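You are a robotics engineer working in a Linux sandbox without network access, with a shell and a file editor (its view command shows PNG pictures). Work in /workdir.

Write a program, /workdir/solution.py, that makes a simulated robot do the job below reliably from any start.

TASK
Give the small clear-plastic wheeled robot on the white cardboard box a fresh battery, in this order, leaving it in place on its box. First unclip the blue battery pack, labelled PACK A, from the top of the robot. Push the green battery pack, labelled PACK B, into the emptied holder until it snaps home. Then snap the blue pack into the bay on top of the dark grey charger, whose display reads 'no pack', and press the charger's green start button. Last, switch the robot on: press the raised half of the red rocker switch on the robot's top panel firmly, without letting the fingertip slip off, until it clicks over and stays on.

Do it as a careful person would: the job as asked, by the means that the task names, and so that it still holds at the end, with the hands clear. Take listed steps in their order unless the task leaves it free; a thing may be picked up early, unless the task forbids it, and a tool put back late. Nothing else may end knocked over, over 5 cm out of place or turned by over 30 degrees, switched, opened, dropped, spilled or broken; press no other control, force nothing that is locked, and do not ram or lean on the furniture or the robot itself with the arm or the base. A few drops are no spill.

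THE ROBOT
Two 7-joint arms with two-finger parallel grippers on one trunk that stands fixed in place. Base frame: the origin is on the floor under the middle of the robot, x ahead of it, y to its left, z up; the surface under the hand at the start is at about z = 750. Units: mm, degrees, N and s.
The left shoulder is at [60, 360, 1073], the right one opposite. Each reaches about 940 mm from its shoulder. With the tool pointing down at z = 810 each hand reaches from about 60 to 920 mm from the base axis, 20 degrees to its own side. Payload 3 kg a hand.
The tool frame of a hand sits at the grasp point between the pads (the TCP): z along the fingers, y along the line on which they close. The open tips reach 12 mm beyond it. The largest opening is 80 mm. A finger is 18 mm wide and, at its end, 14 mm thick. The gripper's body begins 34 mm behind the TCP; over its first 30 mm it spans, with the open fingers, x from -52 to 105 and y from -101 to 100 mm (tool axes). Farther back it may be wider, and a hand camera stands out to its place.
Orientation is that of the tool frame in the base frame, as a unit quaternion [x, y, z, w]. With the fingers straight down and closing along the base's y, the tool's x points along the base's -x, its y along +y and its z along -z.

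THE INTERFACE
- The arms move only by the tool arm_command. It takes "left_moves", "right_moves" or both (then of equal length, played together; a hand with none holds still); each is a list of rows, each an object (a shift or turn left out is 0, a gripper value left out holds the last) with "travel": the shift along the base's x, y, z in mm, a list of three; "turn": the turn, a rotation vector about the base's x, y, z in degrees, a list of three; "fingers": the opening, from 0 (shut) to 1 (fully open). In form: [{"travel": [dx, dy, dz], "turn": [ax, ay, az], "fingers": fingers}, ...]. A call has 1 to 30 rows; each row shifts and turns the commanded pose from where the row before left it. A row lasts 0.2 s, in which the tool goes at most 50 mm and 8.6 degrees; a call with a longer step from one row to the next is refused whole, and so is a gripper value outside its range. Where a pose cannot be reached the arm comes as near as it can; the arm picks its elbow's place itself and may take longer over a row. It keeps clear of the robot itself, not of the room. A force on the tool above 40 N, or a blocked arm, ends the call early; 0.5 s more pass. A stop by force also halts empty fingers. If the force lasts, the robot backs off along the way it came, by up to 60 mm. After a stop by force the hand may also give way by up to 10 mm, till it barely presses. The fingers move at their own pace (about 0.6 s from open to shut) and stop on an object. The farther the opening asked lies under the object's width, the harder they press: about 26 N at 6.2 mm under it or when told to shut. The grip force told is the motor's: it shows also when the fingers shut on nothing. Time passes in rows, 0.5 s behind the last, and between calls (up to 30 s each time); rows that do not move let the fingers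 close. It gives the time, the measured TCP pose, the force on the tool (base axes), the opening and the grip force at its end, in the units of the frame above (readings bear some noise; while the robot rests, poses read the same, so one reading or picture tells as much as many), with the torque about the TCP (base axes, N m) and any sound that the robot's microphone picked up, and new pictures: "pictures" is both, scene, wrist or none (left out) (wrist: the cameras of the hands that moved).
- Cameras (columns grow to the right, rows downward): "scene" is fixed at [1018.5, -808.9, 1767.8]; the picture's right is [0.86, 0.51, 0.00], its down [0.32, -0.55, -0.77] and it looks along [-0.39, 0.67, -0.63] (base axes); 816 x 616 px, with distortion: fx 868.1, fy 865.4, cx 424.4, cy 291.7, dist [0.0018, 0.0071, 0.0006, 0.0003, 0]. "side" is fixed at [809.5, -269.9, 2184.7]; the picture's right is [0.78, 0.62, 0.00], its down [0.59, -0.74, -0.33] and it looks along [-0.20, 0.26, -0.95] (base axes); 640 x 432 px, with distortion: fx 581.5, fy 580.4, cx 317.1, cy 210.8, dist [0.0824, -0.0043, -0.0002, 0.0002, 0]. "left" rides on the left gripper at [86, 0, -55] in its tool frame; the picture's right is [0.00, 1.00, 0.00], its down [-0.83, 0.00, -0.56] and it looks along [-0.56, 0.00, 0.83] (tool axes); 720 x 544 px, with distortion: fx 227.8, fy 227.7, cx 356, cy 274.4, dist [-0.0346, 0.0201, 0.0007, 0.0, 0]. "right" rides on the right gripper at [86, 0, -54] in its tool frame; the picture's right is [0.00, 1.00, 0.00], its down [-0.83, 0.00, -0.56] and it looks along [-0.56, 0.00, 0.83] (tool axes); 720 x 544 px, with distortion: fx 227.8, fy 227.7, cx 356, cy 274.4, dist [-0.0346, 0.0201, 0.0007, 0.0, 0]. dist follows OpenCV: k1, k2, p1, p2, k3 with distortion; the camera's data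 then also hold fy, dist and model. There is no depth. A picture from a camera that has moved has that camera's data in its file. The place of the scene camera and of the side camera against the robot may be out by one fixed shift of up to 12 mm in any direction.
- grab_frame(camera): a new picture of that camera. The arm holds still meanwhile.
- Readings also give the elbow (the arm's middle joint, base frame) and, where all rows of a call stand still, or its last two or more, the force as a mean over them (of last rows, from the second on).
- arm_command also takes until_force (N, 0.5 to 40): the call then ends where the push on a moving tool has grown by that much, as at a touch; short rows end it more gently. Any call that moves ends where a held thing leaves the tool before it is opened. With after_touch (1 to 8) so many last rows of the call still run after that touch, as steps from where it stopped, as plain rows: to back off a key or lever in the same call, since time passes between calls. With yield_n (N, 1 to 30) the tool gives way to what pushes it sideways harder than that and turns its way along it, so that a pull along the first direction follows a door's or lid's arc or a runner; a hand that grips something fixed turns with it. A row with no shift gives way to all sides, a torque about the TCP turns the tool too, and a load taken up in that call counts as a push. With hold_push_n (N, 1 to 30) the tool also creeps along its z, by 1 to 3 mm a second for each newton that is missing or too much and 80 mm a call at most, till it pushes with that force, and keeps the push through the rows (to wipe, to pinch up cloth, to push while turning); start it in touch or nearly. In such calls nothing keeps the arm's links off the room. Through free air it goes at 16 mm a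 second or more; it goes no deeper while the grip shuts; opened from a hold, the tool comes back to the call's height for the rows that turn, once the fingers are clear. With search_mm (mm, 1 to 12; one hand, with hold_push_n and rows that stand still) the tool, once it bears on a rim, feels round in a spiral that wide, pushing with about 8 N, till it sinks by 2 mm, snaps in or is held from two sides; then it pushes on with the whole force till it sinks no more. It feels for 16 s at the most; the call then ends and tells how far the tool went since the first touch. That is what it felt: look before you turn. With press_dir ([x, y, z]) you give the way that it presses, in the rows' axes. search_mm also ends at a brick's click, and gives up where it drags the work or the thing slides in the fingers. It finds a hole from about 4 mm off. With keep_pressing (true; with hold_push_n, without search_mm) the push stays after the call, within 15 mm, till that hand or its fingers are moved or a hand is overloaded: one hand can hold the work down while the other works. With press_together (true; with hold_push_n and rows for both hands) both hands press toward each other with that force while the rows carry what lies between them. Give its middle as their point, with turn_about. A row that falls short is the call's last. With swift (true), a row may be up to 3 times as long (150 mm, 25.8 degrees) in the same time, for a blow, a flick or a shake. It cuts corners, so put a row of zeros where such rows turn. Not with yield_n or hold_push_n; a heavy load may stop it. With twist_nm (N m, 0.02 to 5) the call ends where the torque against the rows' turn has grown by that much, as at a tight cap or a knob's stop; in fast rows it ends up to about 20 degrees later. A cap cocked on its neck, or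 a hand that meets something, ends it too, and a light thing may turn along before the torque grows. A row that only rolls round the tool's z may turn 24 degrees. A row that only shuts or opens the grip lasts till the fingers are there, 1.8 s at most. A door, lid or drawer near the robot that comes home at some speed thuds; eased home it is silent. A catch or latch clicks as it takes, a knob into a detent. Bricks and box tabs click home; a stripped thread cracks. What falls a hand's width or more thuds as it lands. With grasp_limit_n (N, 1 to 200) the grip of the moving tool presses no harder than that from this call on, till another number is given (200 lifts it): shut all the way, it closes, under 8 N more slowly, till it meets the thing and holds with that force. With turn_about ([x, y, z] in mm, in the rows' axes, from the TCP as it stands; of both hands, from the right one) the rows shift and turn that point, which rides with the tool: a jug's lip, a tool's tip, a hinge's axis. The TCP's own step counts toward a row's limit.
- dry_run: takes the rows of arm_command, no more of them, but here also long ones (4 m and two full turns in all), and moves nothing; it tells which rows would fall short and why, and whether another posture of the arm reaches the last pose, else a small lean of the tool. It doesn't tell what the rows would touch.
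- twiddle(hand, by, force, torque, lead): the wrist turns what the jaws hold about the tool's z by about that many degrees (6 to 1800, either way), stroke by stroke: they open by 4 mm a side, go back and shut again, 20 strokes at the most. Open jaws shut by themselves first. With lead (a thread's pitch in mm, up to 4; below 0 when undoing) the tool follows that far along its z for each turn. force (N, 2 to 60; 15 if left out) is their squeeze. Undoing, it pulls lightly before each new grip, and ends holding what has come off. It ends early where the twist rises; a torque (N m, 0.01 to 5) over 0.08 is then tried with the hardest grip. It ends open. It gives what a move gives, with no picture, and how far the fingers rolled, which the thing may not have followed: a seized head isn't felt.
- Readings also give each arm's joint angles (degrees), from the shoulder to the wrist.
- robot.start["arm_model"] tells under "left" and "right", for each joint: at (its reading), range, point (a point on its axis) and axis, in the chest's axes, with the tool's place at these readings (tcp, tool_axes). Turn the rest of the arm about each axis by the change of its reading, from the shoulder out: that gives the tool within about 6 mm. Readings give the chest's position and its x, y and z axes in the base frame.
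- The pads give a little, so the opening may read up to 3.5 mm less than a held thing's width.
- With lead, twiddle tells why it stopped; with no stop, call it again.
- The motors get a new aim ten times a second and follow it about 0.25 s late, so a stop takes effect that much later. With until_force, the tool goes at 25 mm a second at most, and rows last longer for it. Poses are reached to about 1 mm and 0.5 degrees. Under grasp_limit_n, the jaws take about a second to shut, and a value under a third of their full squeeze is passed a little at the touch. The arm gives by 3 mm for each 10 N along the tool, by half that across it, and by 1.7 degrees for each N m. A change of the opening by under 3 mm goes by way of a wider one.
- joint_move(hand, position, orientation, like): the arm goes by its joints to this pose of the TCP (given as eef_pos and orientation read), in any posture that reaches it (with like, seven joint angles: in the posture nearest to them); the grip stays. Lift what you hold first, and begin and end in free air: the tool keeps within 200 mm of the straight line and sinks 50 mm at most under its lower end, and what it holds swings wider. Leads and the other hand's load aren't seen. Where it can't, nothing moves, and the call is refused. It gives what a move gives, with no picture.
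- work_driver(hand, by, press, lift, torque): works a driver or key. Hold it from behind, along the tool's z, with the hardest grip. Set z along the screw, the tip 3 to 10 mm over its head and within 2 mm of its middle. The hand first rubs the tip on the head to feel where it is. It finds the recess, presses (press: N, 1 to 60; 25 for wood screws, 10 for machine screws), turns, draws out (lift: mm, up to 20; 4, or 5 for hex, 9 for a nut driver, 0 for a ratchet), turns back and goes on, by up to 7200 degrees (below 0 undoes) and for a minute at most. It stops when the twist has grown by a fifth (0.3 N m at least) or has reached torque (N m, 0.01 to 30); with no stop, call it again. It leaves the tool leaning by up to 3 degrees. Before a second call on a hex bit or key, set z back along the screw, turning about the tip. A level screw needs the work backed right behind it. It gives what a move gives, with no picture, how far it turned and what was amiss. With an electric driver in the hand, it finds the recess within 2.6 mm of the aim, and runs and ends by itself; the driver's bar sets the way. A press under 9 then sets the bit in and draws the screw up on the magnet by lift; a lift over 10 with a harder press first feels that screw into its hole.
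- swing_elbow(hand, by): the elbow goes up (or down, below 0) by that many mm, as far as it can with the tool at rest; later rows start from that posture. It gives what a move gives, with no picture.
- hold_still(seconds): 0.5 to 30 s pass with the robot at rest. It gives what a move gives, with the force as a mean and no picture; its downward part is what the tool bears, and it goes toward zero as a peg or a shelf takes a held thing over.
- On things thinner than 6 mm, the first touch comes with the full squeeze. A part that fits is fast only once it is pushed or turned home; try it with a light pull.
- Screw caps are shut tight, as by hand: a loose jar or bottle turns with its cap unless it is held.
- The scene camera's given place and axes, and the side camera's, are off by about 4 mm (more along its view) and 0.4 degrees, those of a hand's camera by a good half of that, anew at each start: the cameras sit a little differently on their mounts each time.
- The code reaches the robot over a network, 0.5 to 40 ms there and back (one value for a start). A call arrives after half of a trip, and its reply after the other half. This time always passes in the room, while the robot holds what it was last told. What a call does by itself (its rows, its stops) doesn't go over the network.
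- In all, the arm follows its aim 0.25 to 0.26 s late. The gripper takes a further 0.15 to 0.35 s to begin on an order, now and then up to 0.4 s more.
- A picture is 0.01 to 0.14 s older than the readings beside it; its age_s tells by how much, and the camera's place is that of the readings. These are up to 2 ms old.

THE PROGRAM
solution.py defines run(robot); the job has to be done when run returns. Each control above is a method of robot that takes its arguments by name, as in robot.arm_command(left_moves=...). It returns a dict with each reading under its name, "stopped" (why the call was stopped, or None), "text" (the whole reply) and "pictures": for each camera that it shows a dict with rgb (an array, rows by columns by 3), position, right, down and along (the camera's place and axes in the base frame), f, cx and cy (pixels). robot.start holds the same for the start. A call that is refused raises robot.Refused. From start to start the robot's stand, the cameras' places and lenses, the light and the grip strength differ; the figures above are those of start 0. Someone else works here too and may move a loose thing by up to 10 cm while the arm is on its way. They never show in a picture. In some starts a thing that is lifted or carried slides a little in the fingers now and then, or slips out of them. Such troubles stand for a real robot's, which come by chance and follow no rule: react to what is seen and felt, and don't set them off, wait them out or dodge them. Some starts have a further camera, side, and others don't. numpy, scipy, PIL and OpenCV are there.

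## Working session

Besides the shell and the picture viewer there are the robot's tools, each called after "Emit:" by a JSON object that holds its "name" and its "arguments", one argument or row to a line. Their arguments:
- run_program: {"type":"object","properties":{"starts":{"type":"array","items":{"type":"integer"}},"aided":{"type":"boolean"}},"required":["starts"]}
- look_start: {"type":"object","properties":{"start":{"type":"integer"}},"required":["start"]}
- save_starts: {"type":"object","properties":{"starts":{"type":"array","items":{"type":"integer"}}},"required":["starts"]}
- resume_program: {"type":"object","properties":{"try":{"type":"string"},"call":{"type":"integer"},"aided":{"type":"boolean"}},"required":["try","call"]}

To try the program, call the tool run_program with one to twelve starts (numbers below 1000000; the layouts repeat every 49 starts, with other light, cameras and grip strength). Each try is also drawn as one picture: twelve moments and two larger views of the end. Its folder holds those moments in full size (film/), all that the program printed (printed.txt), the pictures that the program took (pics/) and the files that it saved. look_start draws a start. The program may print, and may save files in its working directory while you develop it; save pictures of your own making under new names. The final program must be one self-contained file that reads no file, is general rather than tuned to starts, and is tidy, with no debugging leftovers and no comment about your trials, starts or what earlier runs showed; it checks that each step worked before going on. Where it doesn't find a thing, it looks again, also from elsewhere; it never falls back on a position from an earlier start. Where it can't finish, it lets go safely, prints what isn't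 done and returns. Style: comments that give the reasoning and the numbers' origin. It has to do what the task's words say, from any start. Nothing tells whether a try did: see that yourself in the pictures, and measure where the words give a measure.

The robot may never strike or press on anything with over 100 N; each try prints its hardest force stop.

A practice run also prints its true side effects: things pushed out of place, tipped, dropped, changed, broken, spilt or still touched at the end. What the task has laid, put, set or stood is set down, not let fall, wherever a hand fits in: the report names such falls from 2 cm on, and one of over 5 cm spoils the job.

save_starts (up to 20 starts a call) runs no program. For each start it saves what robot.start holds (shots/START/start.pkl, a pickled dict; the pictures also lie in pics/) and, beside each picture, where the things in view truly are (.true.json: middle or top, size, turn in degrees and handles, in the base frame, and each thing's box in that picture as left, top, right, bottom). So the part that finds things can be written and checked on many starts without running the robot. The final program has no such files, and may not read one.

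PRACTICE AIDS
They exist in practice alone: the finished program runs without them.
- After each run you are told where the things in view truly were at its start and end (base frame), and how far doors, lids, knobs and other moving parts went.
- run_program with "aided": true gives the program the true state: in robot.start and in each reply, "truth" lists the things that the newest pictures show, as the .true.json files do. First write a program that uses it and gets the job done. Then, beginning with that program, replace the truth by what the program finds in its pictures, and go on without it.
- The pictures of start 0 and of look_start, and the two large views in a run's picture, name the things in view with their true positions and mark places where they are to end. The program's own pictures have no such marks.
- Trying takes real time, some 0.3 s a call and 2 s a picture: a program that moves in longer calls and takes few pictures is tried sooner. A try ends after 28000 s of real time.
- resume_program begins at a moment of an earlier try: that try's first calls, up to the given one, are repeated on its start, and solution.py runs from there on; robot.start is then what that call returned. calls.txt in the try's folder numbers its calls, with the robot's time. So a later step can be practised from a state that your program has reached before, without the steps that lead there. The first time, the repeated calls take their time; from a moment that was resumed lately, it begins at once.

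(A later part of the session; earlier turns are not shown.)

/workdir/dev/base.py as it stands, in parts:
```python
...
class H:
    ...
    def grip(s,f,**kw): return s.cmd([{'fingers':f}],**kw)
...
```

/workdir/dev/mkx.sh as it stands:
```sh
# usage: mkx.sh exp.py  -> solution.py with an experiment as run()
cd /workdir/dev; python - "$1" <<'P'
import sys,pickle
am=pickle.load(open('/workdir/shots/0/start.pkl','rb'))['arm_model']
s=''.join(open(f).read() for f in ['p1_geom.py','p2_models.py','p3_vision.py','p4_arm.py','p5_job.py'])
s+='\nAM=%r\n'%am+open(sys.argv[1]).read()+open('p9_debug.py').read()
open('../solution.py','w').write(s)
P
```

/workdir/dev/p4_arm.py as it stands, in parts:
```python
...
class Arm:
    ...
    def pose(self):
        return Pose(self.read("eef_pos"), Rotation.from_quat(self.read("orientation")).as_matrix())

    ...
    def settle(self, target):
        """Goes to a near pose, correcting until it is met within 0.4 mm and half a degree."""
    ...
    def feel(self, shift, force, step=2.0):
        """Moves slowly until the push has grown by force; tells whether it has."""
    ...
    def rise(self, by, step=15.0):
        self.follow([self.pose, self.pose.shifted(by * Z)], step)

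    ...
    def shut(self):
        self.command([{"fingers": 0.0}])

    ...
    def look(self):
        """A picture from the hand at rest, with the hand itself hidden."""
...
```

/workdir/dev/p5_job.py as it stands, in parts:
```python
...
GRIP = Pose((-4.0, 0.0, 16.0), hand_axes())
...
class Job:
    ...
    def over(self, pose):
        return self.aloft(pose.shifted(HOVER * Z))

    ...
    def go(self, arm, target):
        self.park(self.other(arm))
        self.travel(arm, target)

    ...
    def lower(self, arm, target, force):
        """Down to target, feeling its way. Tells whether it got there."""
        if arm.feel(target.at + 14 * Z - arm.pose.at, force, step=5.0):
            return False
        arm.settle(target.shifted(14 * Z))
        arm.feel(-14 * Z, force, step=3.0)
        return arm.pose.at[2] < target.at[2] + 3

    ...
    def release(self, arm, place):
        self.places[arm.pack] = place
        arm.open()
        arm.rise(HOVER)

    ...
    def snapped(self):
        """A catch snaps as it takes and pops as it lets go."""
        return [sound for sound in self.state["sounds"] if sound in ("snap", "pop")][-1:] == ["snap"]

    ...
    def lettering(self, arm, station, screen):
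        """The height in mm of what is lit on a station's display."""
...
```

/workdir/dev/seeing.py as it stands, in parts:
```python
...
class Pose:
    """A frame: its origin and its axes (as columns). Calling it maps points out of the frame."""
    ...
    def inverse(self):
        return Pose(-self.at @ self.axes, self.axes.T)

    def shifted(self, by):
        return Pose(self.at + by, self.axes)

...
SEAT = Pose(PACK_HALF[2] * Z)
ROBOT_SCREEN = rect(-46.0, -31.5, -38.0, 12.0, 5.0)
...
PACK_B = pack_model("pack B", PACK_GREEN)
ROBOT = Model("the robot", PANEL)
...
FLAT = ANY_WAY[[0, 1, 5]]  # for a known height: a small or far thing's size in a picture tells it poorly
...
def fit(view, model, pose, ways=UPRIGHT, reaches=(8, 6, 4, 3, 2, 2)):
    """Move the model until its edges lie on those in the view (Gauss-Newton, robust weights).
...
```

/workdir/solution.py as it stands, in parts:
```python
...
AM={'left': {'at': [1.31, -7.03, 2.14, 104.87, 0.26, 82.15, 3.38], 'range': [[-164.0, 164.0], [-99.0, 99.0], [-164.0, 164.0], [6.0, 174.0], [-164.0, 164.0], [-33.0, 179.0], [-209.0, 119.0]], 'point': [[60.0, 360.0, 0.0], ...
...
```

View /tmp/v/a.png

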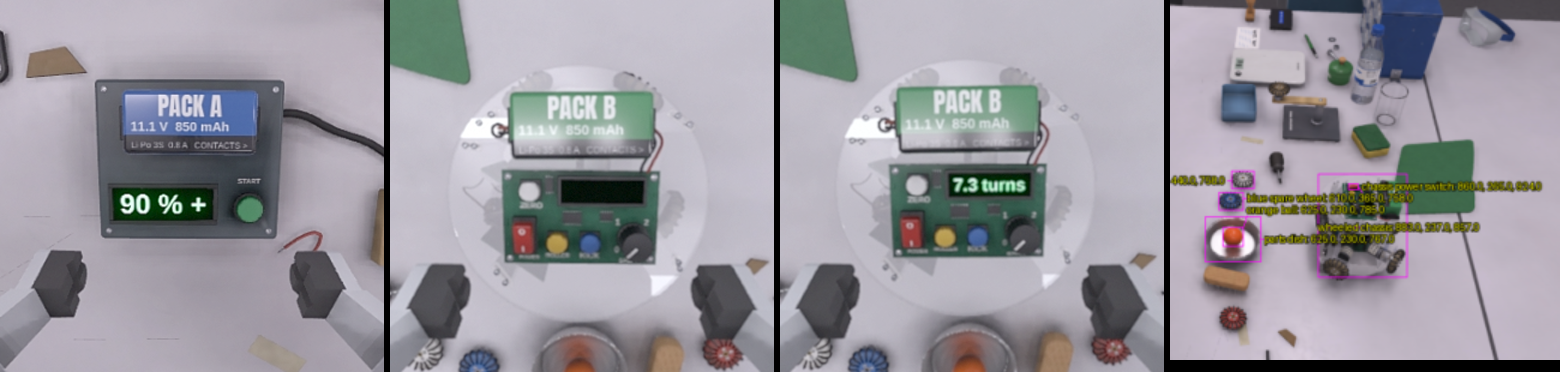

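```bash
cd /workdir; cat > dev/x1.py <<'E'
def run(robot):
    robot.start.setdefault("arm_model", AM)
    job = Job(robot); a = job.left
    job.park = lambda arm: None
    job.places = {ROBOT: Pose((925, 230.6, 916.8))}
    r1 = lambda v: np.round(v, 1).tolist()
    def state():
        h = job.lettering(a, ROBOT, ROBOT_SCREEN)
        v = a.look(); q, rp = fit(v, ROBOT, job.places[ROBOT]); q, p = fit(v, PACK_B, rp * SEAT, FLAT)
        return h, p, (rp * SEAT).inverse() * p
    h, p, rel = state()
    for dx, dy, firm in %CASES%:
        job.go(a, job.over(p * GRIP)); job.lower(a, p * GRIP, 5.0); a.shut()
        a.pack, a.grip, a.width = PACK_B, a.pose.inverse() * p, 72
        job.state["sounds"] = []
        a.rise(24, step=3.0); a.rise(6)
        for _ in range(2):
            q, job.places[ROBOT] = fit(job.look(a), ROBOT, job.places[ROBOT])
            seat = job.places[ROBOT] * SEAT
            a.settle((seat * a.grip.inverse()).shifted(30 * Z))
        target = seat.shifted((dx, dy, 0)) * a.grip.inverse()
        a.settle(target.shifted(15 * Z)); p0 = a.pose.at - target.at
        s = a.feel(-18 * Z, force=8.0); p1 = a.pose.at - target.at; s1 = list(job.state["sounds"]); p2 = p1 * 0
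        if (firm or not job.snapped()) and p1[2] < 7:
            a.feel(-20 * Z, force=18.0); p2 = a.pose.at - target.at
        if p1[2] >= 7:
            a.rise(10); target = seat * a.grip.inverse(); a.settle(target.shifted(15 * Z)); a.feel(-18 * Z, force=8.0); a.feel(-20 * Z, force=18.0)
        job.release(a, seat)
        h, p, rel = state()
        print((dx, dy, firm), r1(p0[:2]), "S" if s else "-", r1(p1), s1, r1(p2), job.state["sounds"][len(s1):], "lit", h, r1(rel.at[:2]), round(rel.heading, 1))
E
sed "s/%CASES%/[(0,0,0),(0,0,0),(0,0,1),(-1,0,0),(-2,0,0),(-3,0,0),(1,0,0),(2,0,0),(3,0,0),(0,-1,0),(0,-1.5,0),(0,-2,0),(0,1,0),(0,1.5,0),(0,2,0),(-1,-1,0),(-1,1,0),(1,-1,0),(1,1,0),(0,0,0)]/" dev/x1.py > /tmp/x1.py; sh dev/mkx.sh /tmp/x1.py
```

```text
(no output)
```

Emit:
{"name": "resume_program", "arguments": {
  "try": "023_start512345",
  "call": 151
}}

```text
start 512345: the program ran to its end; ended at 287 s after 35 calls; force stops 0; side effects: none; picture: runs/025_start512345/film.png
truly, at the start (base frame, mm): wheeled chassis middle [881.0, 238.0, 857.0], turned -90.0 degrees; pack charger middle [663.0, -250.0, 774.0], turned -90.0 degrees; charger start button middle [633.0, -289.0, 785.0], slid to -0.0 (shut 0.0, open 2.0); chassis power switch middle [858.0, 266.0, 924.0], turned to -12.0 degrees (shut -12.0, open 12.0); orange ball middle [625.0, 230.0, 785.0], turned -90.0 degrees; roller button middle [854.0, 246.0, 922.0], slid to -0.0 (shut 0.0, open 2.0)
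truly, at the end (base frame, mm): wheeled chassis middle [907.0, 238.0, 857.0], turned -90.0 degrees; pack charger middle [662.0, -250.0, 774.0], turned -90.0 degrees; charger start button middle [633.0, -290.0, 785.0], slid to -0.0 (shut 0.0, open 2.0); chassis power switch middle [883.0, 266.0, 924.0], turned to 12.0 degrees (shut -12.0, open 12.0); spare battery pack middle [931.0, 233.0, 934.0], turned -93.0 degrees; zero button middle [911.0, 262.0, 922.0], slid to -0.0 (shut 0.0, open 2.0); speed dial middle [883.0, 200.0, 928.0], turned to 0.0 degrees (shut 0.0, open 270.0); kick button middle [880.0, 226.0, 922.0], slid to -0.0 (shut 0.0, open 2.0); roller button middle [880.0, 246.0, 922.0], slid to -0.0 (shut 0.0, open 2.0); wooden gear middle [833.0, 281.0, 838.0], turned to 0.0 degrees (shut 0.0, open 360.0); dribbler roller middle [835.0, 229.0, 828.0], turned to -0.0 degrees (shut 0.0, open 360.0); fourth spoked wheel middle [986.0, 177.0, 806.0], turned to -0.0 degrees (shut 0.0, open 360.0); kicker plate middle [850.0, 230.0, 802.0], slid to -0.0 (shut 0.0, open 12.0); second spoked wheel middle [864.0, 144.0, 806.0], turned to -0.1 degrees (shut 0.0, open 360.0); mailer box lid middle [862.0, 232.0, 782.0], turned to -0.0 degrees (shut 0.0, open 170.0); mailer box middle [874.0, 232.0, 767.0], turned -90.0 degrees
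truly, parts that move: charger start button slides from 0 (shut) to 2 (open) mm: -0 at the start, -0 to -0 on the way, -0 at the end; chassis power switch turns from -12 (shut) to 12 (open) degrees: -12 at the start, -12 to 12 on the way, 12 at the end; roller button slides from 0 (shut) to 2 (open) mm: -0 at the start, -0 to -0 on the way, -0 at the end; kick button slides from 0 (shut) to 2 (open) mm: -0 at the start, -0 to -0 on the way, -0 at the end; speed dial turns from 0 (shut) to 270 (open) degrees: 0 at the start, 0 to 0 on the way, 0 at the end; zero button slides from 0 (shut) to 2 (open) mm: -0 at the start, -0 to -0 on the way, -0 at the end; wooden gear turns from 0 (shut) to 360 (open) degrees: 0 at the start, 0 to 0 on the way, 0 at the end; dribbler roller turns from 0 (shut) to 360 (open) degrees: -0 at the start, -0 to -0 on the way, -0 at the end
(0, 0, 0) [0.2, -0.6] S [0.9, -0.3, 5.5] ['pop', 'click'] [0.1, -0.4, 5.4] ['click', 'click'] lit 0.0 [1.2, -0.1] -3.5
Traceback (most recent call last):
  File "solution.py", line 1188, in run
    _run(Spy())
    ~~~~^^^^^^^
  File "solution.py", line 1125, in run
    job.go(a, job.over(p * GRIP)); job.lower(a, p * GRIP, 5.0); a.shut()
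    ~~~~~~^^^^^^^^^^^^^^^^^^^^^^^
  File "solution.py", line 699, in go
    self.travel(arm, target)
    ~~~~~~~~~~~^^^^^^^^^^^^^
  File "solution.py", line 689, in travel
    arm.follow([arm.pose, *map(self.aloft, arm.line(target, step=35.0, spin=8.0))])
    ~~~~~~~~~~^^^^^^^^^^^^^^^^^^^^^^^^^^^^^^^^^^^^^^^^^^^^^^^^^^^^^^^^^^^^^^^^^^^^^
  File "solution.py", line 542, in follow
    raise Trouble(f"the {self.side} hand has fallen short")
<run_path>.Trouble: the left hand has fallen short
```

```bash
cd /workdir; ls; ls dev; wc -l dev/p*.py; cat dev/mk.sh
```

```text
dev
pics
runs
shots
solution.py
start0
ba.py
base.py
cal.py
dbg.py
lg.py
mk.sh
mkf.sh
mkx.sh
p0.py
p1_geom.py
p2_models.py
p3_vision.py
p4_arm.py
p5_job.py
p9_debug.py
rp.py
seeing.py
sm.sh
sol.py
t1.py
t10.py
t11.py
t12.py
t13.py
t14.py
t15.py
t16.py
t17.py
t2.py
t3.py
t4.py
t5.py
t6.py
t7.py
t8.py
t9.py
vis.py
x1.py
x2.py
   60 dev/p0.py
   60 dev/p1_geom.py
  164 dev/p2_models.py
  226 dev/p3_vision.py
  158 dev/p4_arm.py
  502 dev/p5_job.py
   50 dev/p9_debug.py
 1220 total
cd /workdir/dev; cat p1_geom.py p2_models.py p3_vision.py > seeing.py; cat p1_geom.py p2_models.py p3_vision.py p4_arm.py p5_job.py p9_debug.py > ../solution.py; cp ../solution.py sol.py; python -c "import sol"
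```

```bash
cd /workdir; cat dev/p5_job.py
```

```text
# ------------------------------------------------------------------------------------- the job

# The tool's pose in a pack's frame. A pack is taken by its ends, 3 mm over its top: with the pack
# home, the fingertips are then 3 mm clear of the holder's end tabs.
GRIP = Pose((-4.0, 0.0, 16.0), hand_axes())
# Other leans, to get at a pack or to roll it over. Beyond 42 and -22 the hand's body or its
# camera would come within 10 mm of the table.
LEANS = (LEAN, 0.0, 42.0, -22.0)
HOVER = 60.0  # over the work: above the clutter on the table, with the whole thing in the picture
OVER_SEAT = (SEAT * GRIP).shifted(HOVER * Z)
OVER_CONTROLS = Pose((-60, 0, 85), hand_axes())  # the camera looks straight down on the display
# Points on the open fingers and on the hand's body, in the tool frame, from the task's figures.
FINGERS = np.vstack([corners((-9, 9), (-54, -40, 40, 54), (12, -6)), corners((-11, 11), (-70, 70), (-30,))])
HAND = np.vstack([FINGERS, corners((-52, 25, 105), (-100, -50, 0, 50, 100), (-34, -64))])
ROBOT_RADIUS = 100.0  # with its wheels
ATTEMPTS = 6


def gap(pose, other):
    """The distance in mm and the angle in degrees between two poses."""
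    return np.linalg.norm(pose.at - other.at), np.linalg.norm(turn_between(pose.axes, other.axes))


def close_to(pose, other, distance, angle):
    return np.all(np.less(gap(pose, other), (distance, angle)))


def convincing(model, quality, pose, expected):
    """A thing that is where it was expected may show less: a pack in a holder is partly black on black."""
    return quality > 0 and quality > SURE[model] * (0.8 if close_to(pose, expected, 6, 6) else 1.0)


def landing(axes):
    """How well a pack lies once it is let go in this attitude, and the angle through which it tips.

    It tips onto the face that is under its middle. Label up ranks first, then a long side up.
    """
    axis = np.argmax(np.abs(axes[2]) / PACK_HALF)
    rank = (1, 3, 0 if axes[2, 2] > 0 else 2)[axis]
    return rank, round(np.degrees(np.arccos(min(abs(axes[2, axis]), 1))) / 10) * 10


class Job:
    def __init__(self, robot):
        self.robot = robot
        self.state = dict(robot.start, sounds=[])
        self.left, self.right = self.arms = [Arm(robot, side, self.state) for side in ("left", "right")]
        self.places = {}          # where each thing was last seen
        self.overviews = []       # the views of the latest survey
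        self.blocked = []         # places on the table that have proved not to be free
        self.failed_grasps = []   # tool poses at which the hand has met something
        self.idle_lettering = None

    def other(self, arm):
        return self.right if arm is self.left else self.left

    def middle(self, station):
        return self.places[station](MIDDLE[station])

    @property
    def table(self):
        return self.places[ROBOT].at[2] - HEIGHT[ROBOT] if ROBOT in self.places else TABLE_Z

    # ------------------------------------------------------------------------ getting about

    def from_robot(self, points):
        return np.linalg.norm((points - self.middle(ROBOT))[..., :2], axis=-1) if ROBOT in self.places else 0.0

    def aloft(self, pose):
        """The pose, raised if need be: over the clutter, and over the robot where the hand (130 mm) is near it."""
        floors = self.table + np.array([HEIGHT[ROBOT], 0]) + 2 * PACK_HALF[2] + HOVER
        floor = np.interp(self.from_robot(pose.at) - ROBOT_RADIUS, (130, 190), floors)
        return pose.shifted(max(floor - pose.at[2], 0) * Z)

    def over(self, pose):
        return self.aloft(pose.shifted(HOVER * Z))

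    def travel(self, arm, target):
        """Up, across and down, never lower than is safe; what lies lower is reached by feel."""
        if not close_to(arm.pose, self.aloft(target), 8, 5):
            arm.follow([arm.pose, *map(self.aloft, arm.line(target, step=35.0, spin=8.0))])

    def park(self, arm):
        """High in front of its own shoulder, out of the other arm's way."""
        target = Pose((450, 1.15 * arm.shoulder[1], TABLE_Z + 370), hand_axes())
        if not close_to(arm.pose, target, 20, 10):
            self.travel(arm, target)

    def go(self, arm, target):
        self.park(self.other(arm))
        self.travel(arm, target)

    # ------------------------------------------------------------------------ finding things

    def look(self, arm):
        """A view from the hand. A held pack, which may have slid, is measured anew and then hidden."""
        view = arm.look()
        if arm.pack:
            guess = arm.pose * arm.grip
            quality, pose = fit(view, arm.pack, guess, ANY_WAY)
            if quality < 0.8:
                slides = [guess * Pose((x, 0, z), turn(Y, pitch)) for x, z, pitch in corners((-5, 0, 5), (-9, -4, 1), (-20, 0, 20))]
                quality, pose = best_fit(view, arm.pack, [guess] + slides, ANY_WAY)
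            note("held", quality, arm.pose.inverse() * pose * GRIP)
            arm.grip_seen = quality > 0.65
            if arm.grip_seen:
                arm.grip = arm.pose.inverse() * pose
            view.hide((arm.pose * arm.grip)(arm.pack.box(2.0)))
        return view

    def measure(self, view, model, around, span, guesses=(), doubted=()):
        """The thing's best (quality, pose) within span of the place around, leaving out the doubted places."""
        def wanted(pose):
            return all(np.linalg.norm((pose.at - place)[:2]) > 30 for place in doubted)

        pixel = 1.5 if span < 200 else 3.0
        foot = np.array([*around[:2], self.table])
        if model in MIDDLE:
            poses = [pose for _, pose in match(view, model, foot + HEIGHT[model] * Z, span, pixel) if wanted(pose)]
            return best_fit(view, model, poses + list(guesses), UPRIGHT if span < 200 else FLAT)
        tops = [self.middle(station) for station in MIDDLE if station in self.places]
        supports = [(foot, span)] + [(top, 90) for top in tops if np.linalg.norm((top - foot)[:2]) < span + 90]
        return find_pack(view, model, supports, pixel, list(guesses), wanted)

    def survey_views(self):
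        """Views of the table from one place after another, each with the place that it looks at."""
        for arm, x, y in [(self.left, 600, 200), (self.right, 560, -200), (self.left, 740, 330),
                          (self.left, 420, 0), (self.right, 660, -50)]:
            self.go(arm, Pose((x, y, TABLE_Z + (420 if x < 650 else 340)), hand_axes()))
            view = self.look(arm)
            self.overviews.append(view)
            yield view, np.array([x + 60, y - 50])
        self.park(self.right)
        yield View(self.robot.grab_frame(camera="scene")["pictures"]["scene"]), np.array([700, 100])

    def survey(self, models, doubted=()):
        missing = list(models)
        self.overviews = []
        for view, around in self.survey_views():
            for model in list(missing):
                quality, pose = self.measure(view, model, around, 520, doubted=doubted)
                note("survey", model.name, quality, pose)
                if quality > SURE[model]:
                    self.places[model] = pose
                    missing.remove(model)
            if not missing:
                return
        raise Trouble(f"{missing[0].name} is not to be seen")

    def approach(self, model, stance):
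        """Goes to stance(the thing's pose), an (arm, tool pose), until the thing is seen to be there.

        It may have been moved by 100 mm, so each look searches 140 mm round its last place.
        """
        doubted = []
        for attempt in range(ATTEMPTS):
            guess = self.places[model]
            arm, target = stance(guess)
            self.go(arm, target)
            view = self.look(arm)
            quality, pose = self.measure(view, model, guess.at, 140, [guess])
            note("approach", model.name, quality, pose)
            if not convincing(model, quality, pose, guess):
                doubted += [guess.at] if attempt else []
                self.survey([model], doubted)
                continue
            self.places[model] = pose
            if gap(pose, guess)[0] < 15 and (gap(pose, guess)[1] < 10 or pose.tilt > 10):
                return view
        raise Trouble(f"{model.name} does not show clearly")

    def visit(self, arm, station, stance):
        """Approaches a tool pose given in the station's frame."""
        return self.approach(station, lambda pose: (arm, pose * stance))

    def locate(self, arm, pack):
        """Approaches a pack from above, if possible as this arm would take it."""
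        def stance(pose):
            for hand, heading in itertools.product((arm, self.other(arm)), (pose.heading * (pose.tilt < 15), 0)):
                target = self.over(Pose(pose.at, turn(Z, heading)) * GRIP)
                if hand.reaches(target):
                    return hand, target
            raise Trouble(f"{pack.name} is out of reach")

        self.approach(pack, stance)
        return self.places[pack]

    def free_spots(self, pack):
        """Places on the bare table that both hands reach, the roomy ones between robot and charger first."""
        between = (self.places[ROBOT].at + self.places[CHARGER].at) / 2
        plane, pixel = Pose((560, between[1], self.table)), 4.0
        bare = False
        for view in self.overviews:
            rgb, seen = view.rectify(plane, 320, 320, pixel)
            bare = bare | seen & (np.linalg.norm(features(rgb)[..., 1:], axis=-1) < 0.35) & (rgb.mean(-1) > 0.72)
        room = pixel * cv2.distanceTransform(np.pad(bare, 1).astype(np.uint8), cv2.DIST_L2, 5)[1:-1, 1:-1]
        rows, columns = np.indices(room.shape)
        spots = plane(pixel * np.stack([columns - columns.mean(), rows - rows.mean(), 0 * rows], -1))

        def distance(place):
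            return np.linalg.norm((spots - place)[..., :2], axis=-1)

        # The hand is 200 mm wide, and the robot's clear plates and white box look like the table.
        others = [self.places[model].at for model in (PACK_A, PACK_B) if model is not pack] + self.blocked
        for place, keep in [(self.middle(ROBOT), 230), (self.middle(CHARGER), 170)] + [(place, 130) for place in others]:
            room[distance(place) < keep] = 0
        worth = np.where(room > 45, np.minimum(room, 100) - 0.15 * distance(between), -np.inf)
        while np.isfinite(worth.max()):
            spot = spots[np.unravel_index(np.argmax(worth), worth.shape)]
            worth[distance(spot) < 40] = -np.inf
            if all(arm.reaches(GRIP.shifted(spot + 30 * X)) for arm in self.arms):
                yield spot

    # ------------------------------------------------------------------------ handling packs

    def has_room(self, tool, pack):
        """Whether the open hand at this pose is clear of the robot, the charger and the other pack."""
        hand = tool(HAND)
        if np.any((self.from_robot(hand) < ROBOT_RADIUS) & (hand[:, 2] < self.places[ROBOT].at[2])):
            return False
        for model in CHARGER, PACK_B if pack is PACK_A else PACK_A:
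            middle, half = model.body[:2]
            if np.all(np.abs((self.places[model].inverse() * tool)(FINGERS) - middle) < half + 3, axis=1).any():
                return False
        return True

    def grasps(self, arm, pack):
        """Ways to take a pack: (arm, tool pose, width, lean to set it down with), the best first.

        The best is that after which the pack lies best; for a pack label up, this arm's plain grip.
        """
        pose = self.places[pack]
        ways = [((0, 0, -1), arm, pose * GRIP, 2 * PACK_HALF[1], LEAN)] if pose.tilt < 15 else []
        level_axes = np.argsort(np.abs(pose.axes[2]))[:2]
        for hand, axis, sign, lean in itertools.product((arm, self.other(arm)), level_axes, (1, -1), LEANS):
            across = sign * pose.axes[:, axis]
            up = unit(Z - across[2] * across)
            frame = Pose(pose.at, np.c_[np.cross(across, up), across, up])
            tool = frame * Pose((0, 0, half_height(frame.axes.T @ pose.axes) - 3), hand_axes(lean))
            outcome, set_lean = min((landing(hand_axes(new) @ tool.axes.T @ pose.axes), new) for new in LEANS)
            ways.append(((*outcome, LEANS.index(lean)), hand, tool, 2 * PACK_HALF[axis], set_lean))
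        for _, hand, tool, width, set_lean in sorted(ways, key=lambda way: way[0]):
            tried = any(close_to(tool, failed, 12, 30) for failed in self.failed_grasps)
            if not tried and self.has_room(tool, pack) and hand.reaches(tool) and hand.reaches(self.over(tool)):
                yield hand, tool, width, set_lean

    def lower(self, arm, target, force):
        """Down to target, feeling its way. Tells whether it got there."""
        if arm.feel(target.at + 14 * Z - arm.pose.at, force, step=5.0):
            return False
        arm.settle(target.shifted(14 * Z))
        arm.feel(-14 * Z, force, step=3.0)
        return arm.pose.at[2] < target.at[2] + 3

    def take(self, arm, pack):
        """Takes the pack from where it lies. Returns the arm that has it and the lean to set it down with."""
        pose = self.locate(arm, pack)
        for hand, tool, width, set_lean in self.grasps(arm, pack):
            break
        else:
            self.failed_grasps = []
            raise Trouble(f"neither hand can get at {pack.name}")
        note("take", hand.side, pose.inverse() * tool * GRIP.inverse(), width, set_lean)
        self.go(hand, self.over(tool))
        hand.follow([hand.pose, self.over(tool)])
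        if not self.lower(hand, tool, force=5.0):
            self.failed_grasps.append(tool)
            raise Trouble(f"the hand has met something on the way to {pack.name}")
        hand.shut()
        hand.pack, hand.grip, hand.width = pack, hand.pose.inverse() * pose, width
        if not hand.holds():
            hand.open()
            raise Trouble(f"the fingers have missed {pack.name}")
        hand.rise(24, step=3.0)  # slowly: a holder lets go at about 10 N
        hand.rise(HOVER - 24)
        self.look(hand)
        return hand, set_lean

    def set_down(self, arm, lean):
        """Lays the held pack on a free place, turned as nearly as the wrist allows like the holders."""
        pack = arm.pack
        spots = list(itertools.islice(self.free_spots(pack), 1 if self.plain_grip(arm) else 12))
        attitude = Pose(axes=hand_axes(lean) @ arm.grip.axes)
        for heading, spot in itertools.product((0, 40, -40, 90, -90, attitude.heading), spots):
            axes = turn(Z, heading - attitude.heading) @ attitude.axes
            place = Pose(spot + half_height(axes) * Z, axes)
            target = place * arm.grip.inverse()
            if arm.reaches(target) and arm.reaches(self.over(target)):
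                break
        else:
            raise Trouble(f"there is no free place for {pack.name}")
        note("spot", target * arm.grip, lean)
        self.go(arm, self.over(target))
        self.look(arm)

        def height():
            pose = arm.pose * arm.grip
            return pose.at[2] - half_height(pose.axes) - self.table

        touched = arm.feel((8 - height()) * Z, force=4.0, step=5.0) or arm.feel(-20 * Z, force=3.0)
        if not touched or height() > 15:
            self.blocked.append(spot)
            raise Trouble(f"{pack.name} has not come down on the table")
        self.release(arm, place)

    def release(self, arm, place):
        self.places[arm.pack] = place
        arm.open()
        arm.rise(HOVER)

    @staticmethod
    def plain_grip(arm):
        """Whether the pack sits in the fingers well enough to go into a holder."""
        return arm.grip_seen and close_to(arm.grip, GRIP.inverse(), 5, 7)

    def fetch(self, arm, pack):
        """Gets the pack into this arm's plain grip; one that lies badly is first moved, turned or rolled."""
        for _ in range(ATTEMPTS):
            hand, set_lean = self.take(arm, pack)
            if hand is arm and self.plain_grip(arm):
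                return
            self.set_down(hand, set_lean)
        raise Trouble(f"{pack.name} can't be brought into a good grip")

    def push_in(self, arm, station):
        """Puts the held pack between the holder's end tabs, pushes it down and lets go."""
        # The tabs leave little play; a pack that lands on one stops 10 mm too high.
        for nudge in (0.0, 0.0, 1.5, -1.5, 3.0, -3.0):
            self.visit(arm, station, OVER_SEAT)
            first = self.places[station]
            if not self.plain_grip(arm):
                raise Trouble(f"{arm.pack.name} has slid in the fingers")
            arm.settle((first * SEAT * arm.grip.inverse()).shifted(30 * Z))
            quality, second = fit(self.look(arm), station, first)
            note("hover", quality, second)
            if not (convincing(station, quality, second, first) and close_to(second, first, 4, 2) and self.plain_grip(arm)):
                continue
            self.places[station] = Pose((first.at + second.at) / 2, turn(turn_between(first.axes, second.axes), 0.5) @ first.axes)
            seat = self.places[station] * SEAT
            # Under the push, the leaning hand gives outward by about a millimetre.
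            target = seat.shifted((-0.6, nudge, 0)) * arm.grip.inverse()
            arm.settle(target.shifted(15 * Z))
            arm.feel(-18 * Z, force=8.0)
            note("in1", self.state["sounds"], seat.inverse() * arm.pose * arm.grip)
            if not self.snapped() and arm.pose.at[2] < target.at[2] + 7:
                arm.feel(-20 * Z, force=18.0)  # over the catch, which takes about 10 N
                note("in2", self.state["sounds"], seat.inverse() * arm.pose * arm.grip)
            if self.snapped() or abs(arm.pose.at[2] - target.at[2]) < 7:
                self.release(arm, seat)
                return
            arm.rise(target.at[2] + 30 - arm.pose.at[2])
        raise Trouble(f"{arm.pack.name} does not go between the tabs")

    def poise(self, arm, point, heading, lean=LEAN):
        """Brings the shut fingertips 5 mm over a point. A leaning tip touches with its rear edge."""
        tip = np.array([-9.0 if lean else 0.0, 0.0, 12.0])
        target = Pose(point, turn(Z, heading) @ hand_axes(lean)) * Pose(-tip)
        self.go(arm, self.over(target))
        arm.shut()
        arm.settle(target.shifted(5 * Z))

    @staticmethod
    def withdraw(arm):
        """Straight up, so that the fingertip slides on nothing."""
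        arm.rise(HOVER)
        arm.open()

    def sits(self, arm, pack, seat):
        """Whether the pack is seen to lie on its seat. The robot shifts by up to 2 mm on its box."""
        self.go(arm, self.over(seat * GRIP))
        quality, pose = fit(self.look(arm), pack, seat)
        note("seated", self.state["sounds"], seat.inverse() * pose, quality)
        return convincing(pack, quality, pose, seat) and close_to(pose, seat, 6, 6)

    def snapped(self):
        """A catch snaps as it takes and pops as it lets go."""
        return [sound for sound in self.state["sounds"] if sound in ("snap", "pop")][-1:] == ["snap"]

    def install(self, arm, pack, station):
        self.fetch(arm, pack)
        self.state["sounds"] = []
        self.push_in(arm, station)
        seat = self.places[station] * SEAT
        if not self.snapped() and self.sits(arm, pack, seat):
            self.poise(arm, seat((PACK_HALF + 4) * Z), seat.heading)
            arm.feel(-28 * Z, force=20.0, step=1.5)
            self.withdraw(arm)
        if not self.snapped() or not self.sits(arm, pack, seat):
            raise Trouble(f"{pack.name} has not snapped home in {station.name}")

    def lettering(self, arm, station, screen):
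        """The height in mm of what is lit on a station's display."""
        view = self.visit(arm, station, OVER_CONTROLS)
        low, high = screen.min(0), screen.max(0)
        rgb, _ = view.rectify(self.places[station] * Pose((low + high) / 2), *((high - low)[:2] / 2 - 1), 0.25)
        lit = (rgb[..., 1] > 0.7) & (rgb[..., 1] > 1.1 * rgb[..., 0])
        note("lettering", 0.25 * np.sum(lit.mean(0) > 0.1))
        return 0.25 * np.sum(lit.mean(0) > 0.1)

    # ------------------------------------------------------------------------ the steps

    def find_things(self):
        self.survey([ROBOT, CHARGER, PACK_B])
        self.visit(self.left, ROBOT, OVER_SEAT)
        self.places[PACK_A] = self.places[ROBOT] * SEAT

    def unclip_old_pack(self):
        """Only the left hand reaches the robot, so it lays pack A on the table to be free for pack B."""
        if self.places[PACK_A].at[2] > self.table + 60 or self.locate(self.left, PACK_A).at[2] > self.table + 60:
            self.set_down(*self.take(self.left, PACK_A))

    def fit_fresh_pack(self):
        self.install(self.left, PACK_B, ROBOT)

    def fit_old_pack(self):
        self.install(self.right, PACK_A, CHARGER)

    def start_charger(self):
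        """The button toggles, so the display decides: "85 % +" is set a sixth smaller than "80 %"."""
        arm = self.right
        height = self.lettering(arm, CHARGER, CHARGER_SCREEN)
        self.idle_lettering = self.idle_lettering or height
        if height >= 0.92 * self.idle_lettering:
            # A light touch, then a steady push that just takes the button down; it clicks at 1.5 N.
            # A stop at a force, or a hard push, makes the finger bounce, and each bounce switches.
            self.poise(arm, self.places[CHARGER](START_BUTTON), self.places[CHARGER].heading, lean=0.0)
            arm.feel(-9 * Z, force=1.0, step=0.5)
            arm.command([{"travel": [0, 0, 0]}] * 8, hold_push_n=2.3)
            self.withdraw(arm)
            height = self.lettering(arm, CHARGER, CHARGER_SCREEN)
        if not 0 < height < 0.92 * self.idle_lettering:
            raise Trouble("the charger's display does not show charging")

    def switch_on(self):
        arm = self.left
        self.visit(arm, ROBOT, OVER_CONTROLS)
        self.poise(arm, self.places[ROBOT](ROCKER_RAISED_HALF), self.places[ROBOT].heading)
        arm.feel(-24 * Z, force=10.0, step=1.0)  # it clicks over at about 3 N
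        self.withdraw(arm)
        if self.lettering(arm, ROBOT, ROBOT_SCREEN) < 3:
            raise Trouble("the robot's display has stayed dark")

    def clear_away(self):
        for arm in self.arms:
            self.park(arm)

    # ------------------------------------------------------------------------ after trouble

    def free_hands(self):
        """Lays down what is held, notes where a lost pack was last, and opens the fingers."""
        for arm in self.arms:
            if arm.holds():
                self.set_down(arm, min(LEANS, key=lambda lean: landing(hand_axes(lean) @ arm.grip.axes)))
            elif arm.pack:
                self.places[arm.pack] = Pose((arm.pose * arm.grip).at)
                arm.pack = None
            if arm.read("grip_width") < 75:
                arm.rise(20)
                arm.open()

    def attempt(self, step):
        """Tries a step several times, but not on after a second knock: the way is then really barred."""
        knocks = 0
        for _ in range(ATTEMPTS):
            try:
                self.free_hands()
                step()
                return True
            except (Trouble, self.robot.Refused) as trouble:
                print(f"Trouble: {trouble}.")
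                knocks += isinstance(trouble, Knock)
                if knocks == 2:
                    break
        return False

    def let_go(self):
        """The last resort: a pack that is still held is lowered where it is, until it rests."""
        for arm in self.arms:
            if arm.holds():
                arm.pack = None
                if arm.feel((self.table - arm.pose.at[2]) * Z, force=4.0, step=4.0):
                    arm.open()
        self.attempt(self.clear_away)


def run(robot):
    job = Job(robot)
    steps = [(job.find_things, "finding the robot, the charger and pack B"),
             (job.unclip_old_pack, "unclipping pack A"),
             (job.fit_fresh_pack, "snapping pack B into the robot"),
             (job.fit_old_pack, "snapping pack A into the charger"),
             (job.start_charger, "starting the charger"),
             (job.switch_on, "switching the robot on"),
             (job.clear_away, "taking the hands clear")]
    while steps and job.attempt(steps[0][0]):
        steps.pop(0)
    if steps:
        if not job.attempt(job.clear_away):
            job.let_go()
        print("Not done: " + "; ".join(name for _, name in steps) + ".")
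    else:
        print("Done: pack B is in the robot, pack A is charging and the robot is on.")
```

```bash
cd /workdir; cat dev/p1_geom.py dev/p2_models.py
```

```text
import itertools
import re

import cv2
import numpy as np
from scipy.spatial.transform import Rotation

X, Y, Z = np.eye(3)
TABLE_Z = 750.0  # "about" in the task; it only seeds the searches, the close looks measure heights


# ------------------------------------------------------------------------------------ geometry

def turn(axis, degrees):
    return Rotation.from_rotvec(np.asarray(axis, float) * degrees, degrees=True).as_matrix()


def turn_between(start, end):
    """The rotation vector (degrees, base axes) that takes one set of axes to the other."""
    return Rotation.from_matrix(end @ start.T).as_rotvec(degrees=True)


def unit(vectors):
    return vectors / (np.linalg.norm(vectors, axis=-1, keepdims=True) + 1e-9)


def corners(*spans):
    return np.array(list(itertools.product(*spans)), float)


class Pose:
    """A frame: its origin and its axes (as columns). Calling it maps points out of the frame."""

    def __init__(self, at=(0, 0, 0), axes=np.eye(3)):
        self.at = np.array(at, float)
        self.axes = np.array(axes, float)

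    def __call__(self, points):
        return np.asarray(points, float) @ self.axes.T + self.at

    def __mul__(self, other):
        return Pose(self(other.at), self.axes @ other.axes)

    def inverse(self):
        return Pose(-self.at @ self.axes, self.axes.T)

    def shifted(self, by):
        return Pose(self.at + by, self.axes)

    @property
    def heading(self):
        """How far the frame's y axis is turned about the vertical, in degrees."""
        return np.degrees(np.arctan2(-self.axes[0, 1], self.axes[1, 1]))

    @property
    def tilt(self):
        """The angle between the frame's z axis and the vertical, in degrees."""
        return np.degrees(np.arccos(np.clip(self.axes[2, 2], -1, 1)))


# ---------------------------------------------------------------------- what the things look like
# Each thing is a rounded box, flat coloured patches, or both. Sizes (mm) are measured in rectified
# close-ups; colours are RGB relative to the white table top. In every frame z is up, the print
# reads along -y, and so the contacts of packs and holders lie toward -y.

def rect(x0, x1, y0, y1, z):
    return np.array([(x0, y0, z), (x1, y0, z), (x1, y1, z), (x0, y1, z)], float)


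def disc(x, y, radius, z):
    angles = np.radians(np.arange(0, 360, 30))
    return np.c_[x + radius * np.cos(angles), y + radius * np.sin(angles), np.full(12, z)]


class Model:
    """body is (middle, half sizes, edge radius, colour); patches are (outline, colour, sharp).

    Patches are listed from the lowest up. Only those with a sharp outline are used to measure.
    """

    def __init__(self, name, patches, body=None):
        self.name, self.patches, self.body = name, patches, body
        rows = []
        for number, (outline, colour, sharp) in enumerate(patches):
            if not sharp:
                continue
            for start, end in zip(outline, np.roll(outline, -1, axis=0)):
                along = unit(end - start)
                out = np.cross(along, Z)
                for point in self.spread(start, end):
                    covered = self.paint_at(point - out)[0] != number
                    beside, other = self.paint_at(point + 1.5 * out)
                    contrast = np.subtract(other, colour)
                    # The rim of a body is taken from its silhouette instead.
                    on_rim = body is not None and beside == -2
                    if not covered and not on_rim and np.linalg.norm(contrast) > 0.15:
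                        rows.append((point, along, out, contrast))
        self.patch_edges = rows

    @staticmethod
    def spread(start, end):
        """Points about 3 mm apart along an edge, clear of its corners."""
        count = max(1, round(np.linalg.norm(end - start) / 3))
        return start + np.outer((np.arange(count) + 0.5) / count, end - start)

    def paint_at(self, point):
        """The layer (patch number, -1 body, -2 surroundings) and colour seen from above."""
        for number, (outline, colour, _) in reversed(list(enumerate(self.patches))):
            if cv2.pointPolygonTest(np.float32(outline[:, :2]), tuple(point[:2]), False) >= 0:
                return number, colour
        if self.body and np.all(np.abs(point - self.body[0])[:2] <= self.body[1][:2]):
            return -1, self.body[3]
        return -2, WHITE

    def rim_step(self, point):
        """A vivid rim is told by its hue, which fades against white and black alike."""
        colour = self.paint_at(0.9 * point)[1] if point[2] > self.body[0][2] else self.body[3]
        hue = np.subtract(colour, np.mean(colour))
        return -hue if np.linalg.norm(hue) > 0.2 else np.subtract(WHITE, colour)

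    def box(self, margin=0.0):
        middle, half = self.body[:2]
        return middle + corners(*[(-size - margin, size + margin) for size in half])

    def edges(self, eye):
        """Points, directions, outward directions and colour steps of the edges seen from eye."""
        rows = list(self.patch_edges) if eye[2] > 0.25 * np.linalg.norm(eye) else []
        if self.body:
            middle, half, radius, colour = self.body
            core = np.subtract(half, radius)
            for axis, (i, j) in enumerate([(1, 2), (0, 2), (0, 1)]):
                along = np.eye(3)[axis]
                for side_i, side_j in corners((-1, 1), (-1, 1)):
                    offset = np.zeros(3)
                    offset[[i, j]] = side_i * core[i], side_j * core[j]
                    # The silhouette grazes the rounding at right angles to the line of sight.
                    sight = unit((eye - middle - offset) * (1 - along))
                    for out in np.cross(along, sight), np.cross(sight, along):
                        if out[i] * side_i > 0 and out[j] * side_j > 0:
                            line = middle + offset + radius * out
                            for point in self.spread(line - core[axis] * along, line + core[axis] * along):
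                                rows.append((point, along, out, self.rim_step(point)))
        return [np.array(column) for column in zip(*rows)]

    def template(self, rest, pixel):
        """The view from above in the attitude rest: picture, its middle's (x, y), its height."""
        shapes = [(self.box() @ rest.T, self.body[3])] if self.body else []
        if rest[2, 2] > 0.9:
            shapes += [(outline @ rest.T, colour) for outline, colour, _ in self.patches]
        points = np.vstack([shape for shape, _ in shapes])
        middle = (points.min(0) + points.max(0))[:2] / 2
        size = np.ceil((np.ptp(points, axis=0)[:2] + 12) / pixel).astype(int)
        fine = 6  # painted six times finer, so that edges fall between pixels
        canvas = np.ones((size[1] * fine, size[0] * fine, 3), np.float32)
        for shape, colour in shapes:
            outline = ((shape[:, :2] - middle) / pixel + size / 2) * fine
            cv2.fillConvexPoly(canvas, cv2.convexHull(np.int32(outline)), tuple(map(float, colour)))
        height = shapes[0][0][:, 2].max()
        return cv2.resize(canvas, tuple(size), interpolation=cv2.INTER_AREA), middle, height


WHITE = (1.0, 1.0, 1.0)
BLACK = (0.24, 0.24, 0.24)
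GOLD = (1.0, 0.85, 0.45)
PACK_GREEN = (0.27, 0.66, 0.36)
PACK_BLUE = (0.20, 0.42, 0.85)
PACK_HALF = np.array([17.0, 36.0, 13.0])


def pack_model(name, colour):
    """Blur eats into a dark thing on a bright ground, so the body is drawn 0.2 mm under its size."""
    lettering, top = np.add(colour, WHITE) / 2, PACK_HALF[2]
    label = [(rect(-16.5, -6.9, -35.5, 35.5, top), BLACK, True),
             (rect(3.2, 14.2, -16.2, 16.4, top), lettering * 1.1, True),
             (rect(-5.2, 0.0, -21.0, 32.0, top), lettering * 0.9, False)]
    return Model(name, label, (np.zeros(3), PACK_HALF - 0.2, 3.0, colour))


# The frames of the robot and of the charger have their origin on the plate of the holder, in its
# middle. The robot is known by its panel alone, which looks the same whatever is in the holder.
SEAT = Pose(PACK_HALF[2] * Z)
ROBOT_SCREEN = rect(-46.0, -31.5, -38.0, 12.0, 5.0)
# Where the rocker is pressed: 3 mm off its middle line, so that the shut fingers (28 mm wide)
# keep clear of the roller button beside it.
ROCKER_RAISED_HALF = np.array([-72.5, 37.0, 10.5])
PANEL = [(rect(-86.0, -26.0, -47.9, 47.9, 0.0), (0.13, 0.34, 0.23), True),
         (ROBOT_SCREEN, (0.03, 0.06, 0.03), False),
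         (disc(-67.0, -32.0, 9.5, 10.0), BLACK, False),                     # speed dial
         (disc(-38.0, 30.0, 5.9, 7.0), WHITE, True),                        # zero button
         (disc(-70.0, 14.0, 5.9, 7.0), (0.90, 0.72, 0.20), True),           # roller button
         (disc(-70.0, -6.0, 5.9, 7.0), (0.20, 0.40, 0.80), True),           # kick button
         (rect(-75.4, -56.2, 28.5, 39.5, 8.3), (0.75, 0.20, 0.20), True)]   # rocker

CHARGER_SCREEN = rect(-65.0, -43.0, -18.0, 48.0, -2.0)
START_BUTTON = np.array([-53.0, -39.0, 4.0])
CHARGER_BODY = (np.array([-23.6, 0.0, -20.0]), np.array([52.5, 60.0, 17.0]), 3.0, (0.26, 0.32, 0.36))
CHARGER_TOP = [(CHARGER_SCREEN, (0.15, 0.40, 0.20), False),
               (disc(*START_BUTTON[:2], 8.0, START_BUTTON[2]), (0.26, 0.68, 0.38), True),
               (rect(-17.9, 17.9, -41.2, 41.2, -1.0), BLACK, False),        # bay
               (rect(5.0, 11.0, -29.0, -23.0, 0.0), GOLD, True),            # its contacts
               (rect(-11.0, -5.0, -29.0, -23.0, 0.0), GOLD, True)]

PACK_A = pack_model("pack A", PACK_BLUE)
PACK_B = pack_model("pack B", PACK_GREEN)
ROBOT = Model("the robot", PANEL)
CHARGER = Model("the charger", CHARGER_TOP, CHARGER_BODY)
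HEIGHT = {ROBOT: 167.0, CHARGER: 37.0}                    # of the holder's plate above the table
MIDDLE = {ROBOT: (-43.0, 0.0, 0.0), CHARGER: (-24.0, 0.0, 0.0)}  # of the top, from the holder


class Fingertips:
    """The outline of the two black pads, fully open, in the tool frame."""

    @staticmethod
    def edges(_eye):
        lines = [((9, 40.0, 9.25), (9, 47.5, 9.25), Z), ((9, 49.25, 7.5), (9, 49.3, -4), Y),
                 ((7, 48.1, -6.1), (-7, 48.1, -6.1), Y), ((-9, 41.5, -5.35), (-9, 47.0, -5.35), -Z)]
        rows = []
        for line, side in itertools.product(lines, (-1, 1)):
            start, end, out = np.array(line) * [1, side, 1]
            rows += [(point, unit(end - start), out, np.full(3, 0.4)) for point in np.linspace(start, end, 6)]
        return [np.array(column) for column in zip(*rows)]
```

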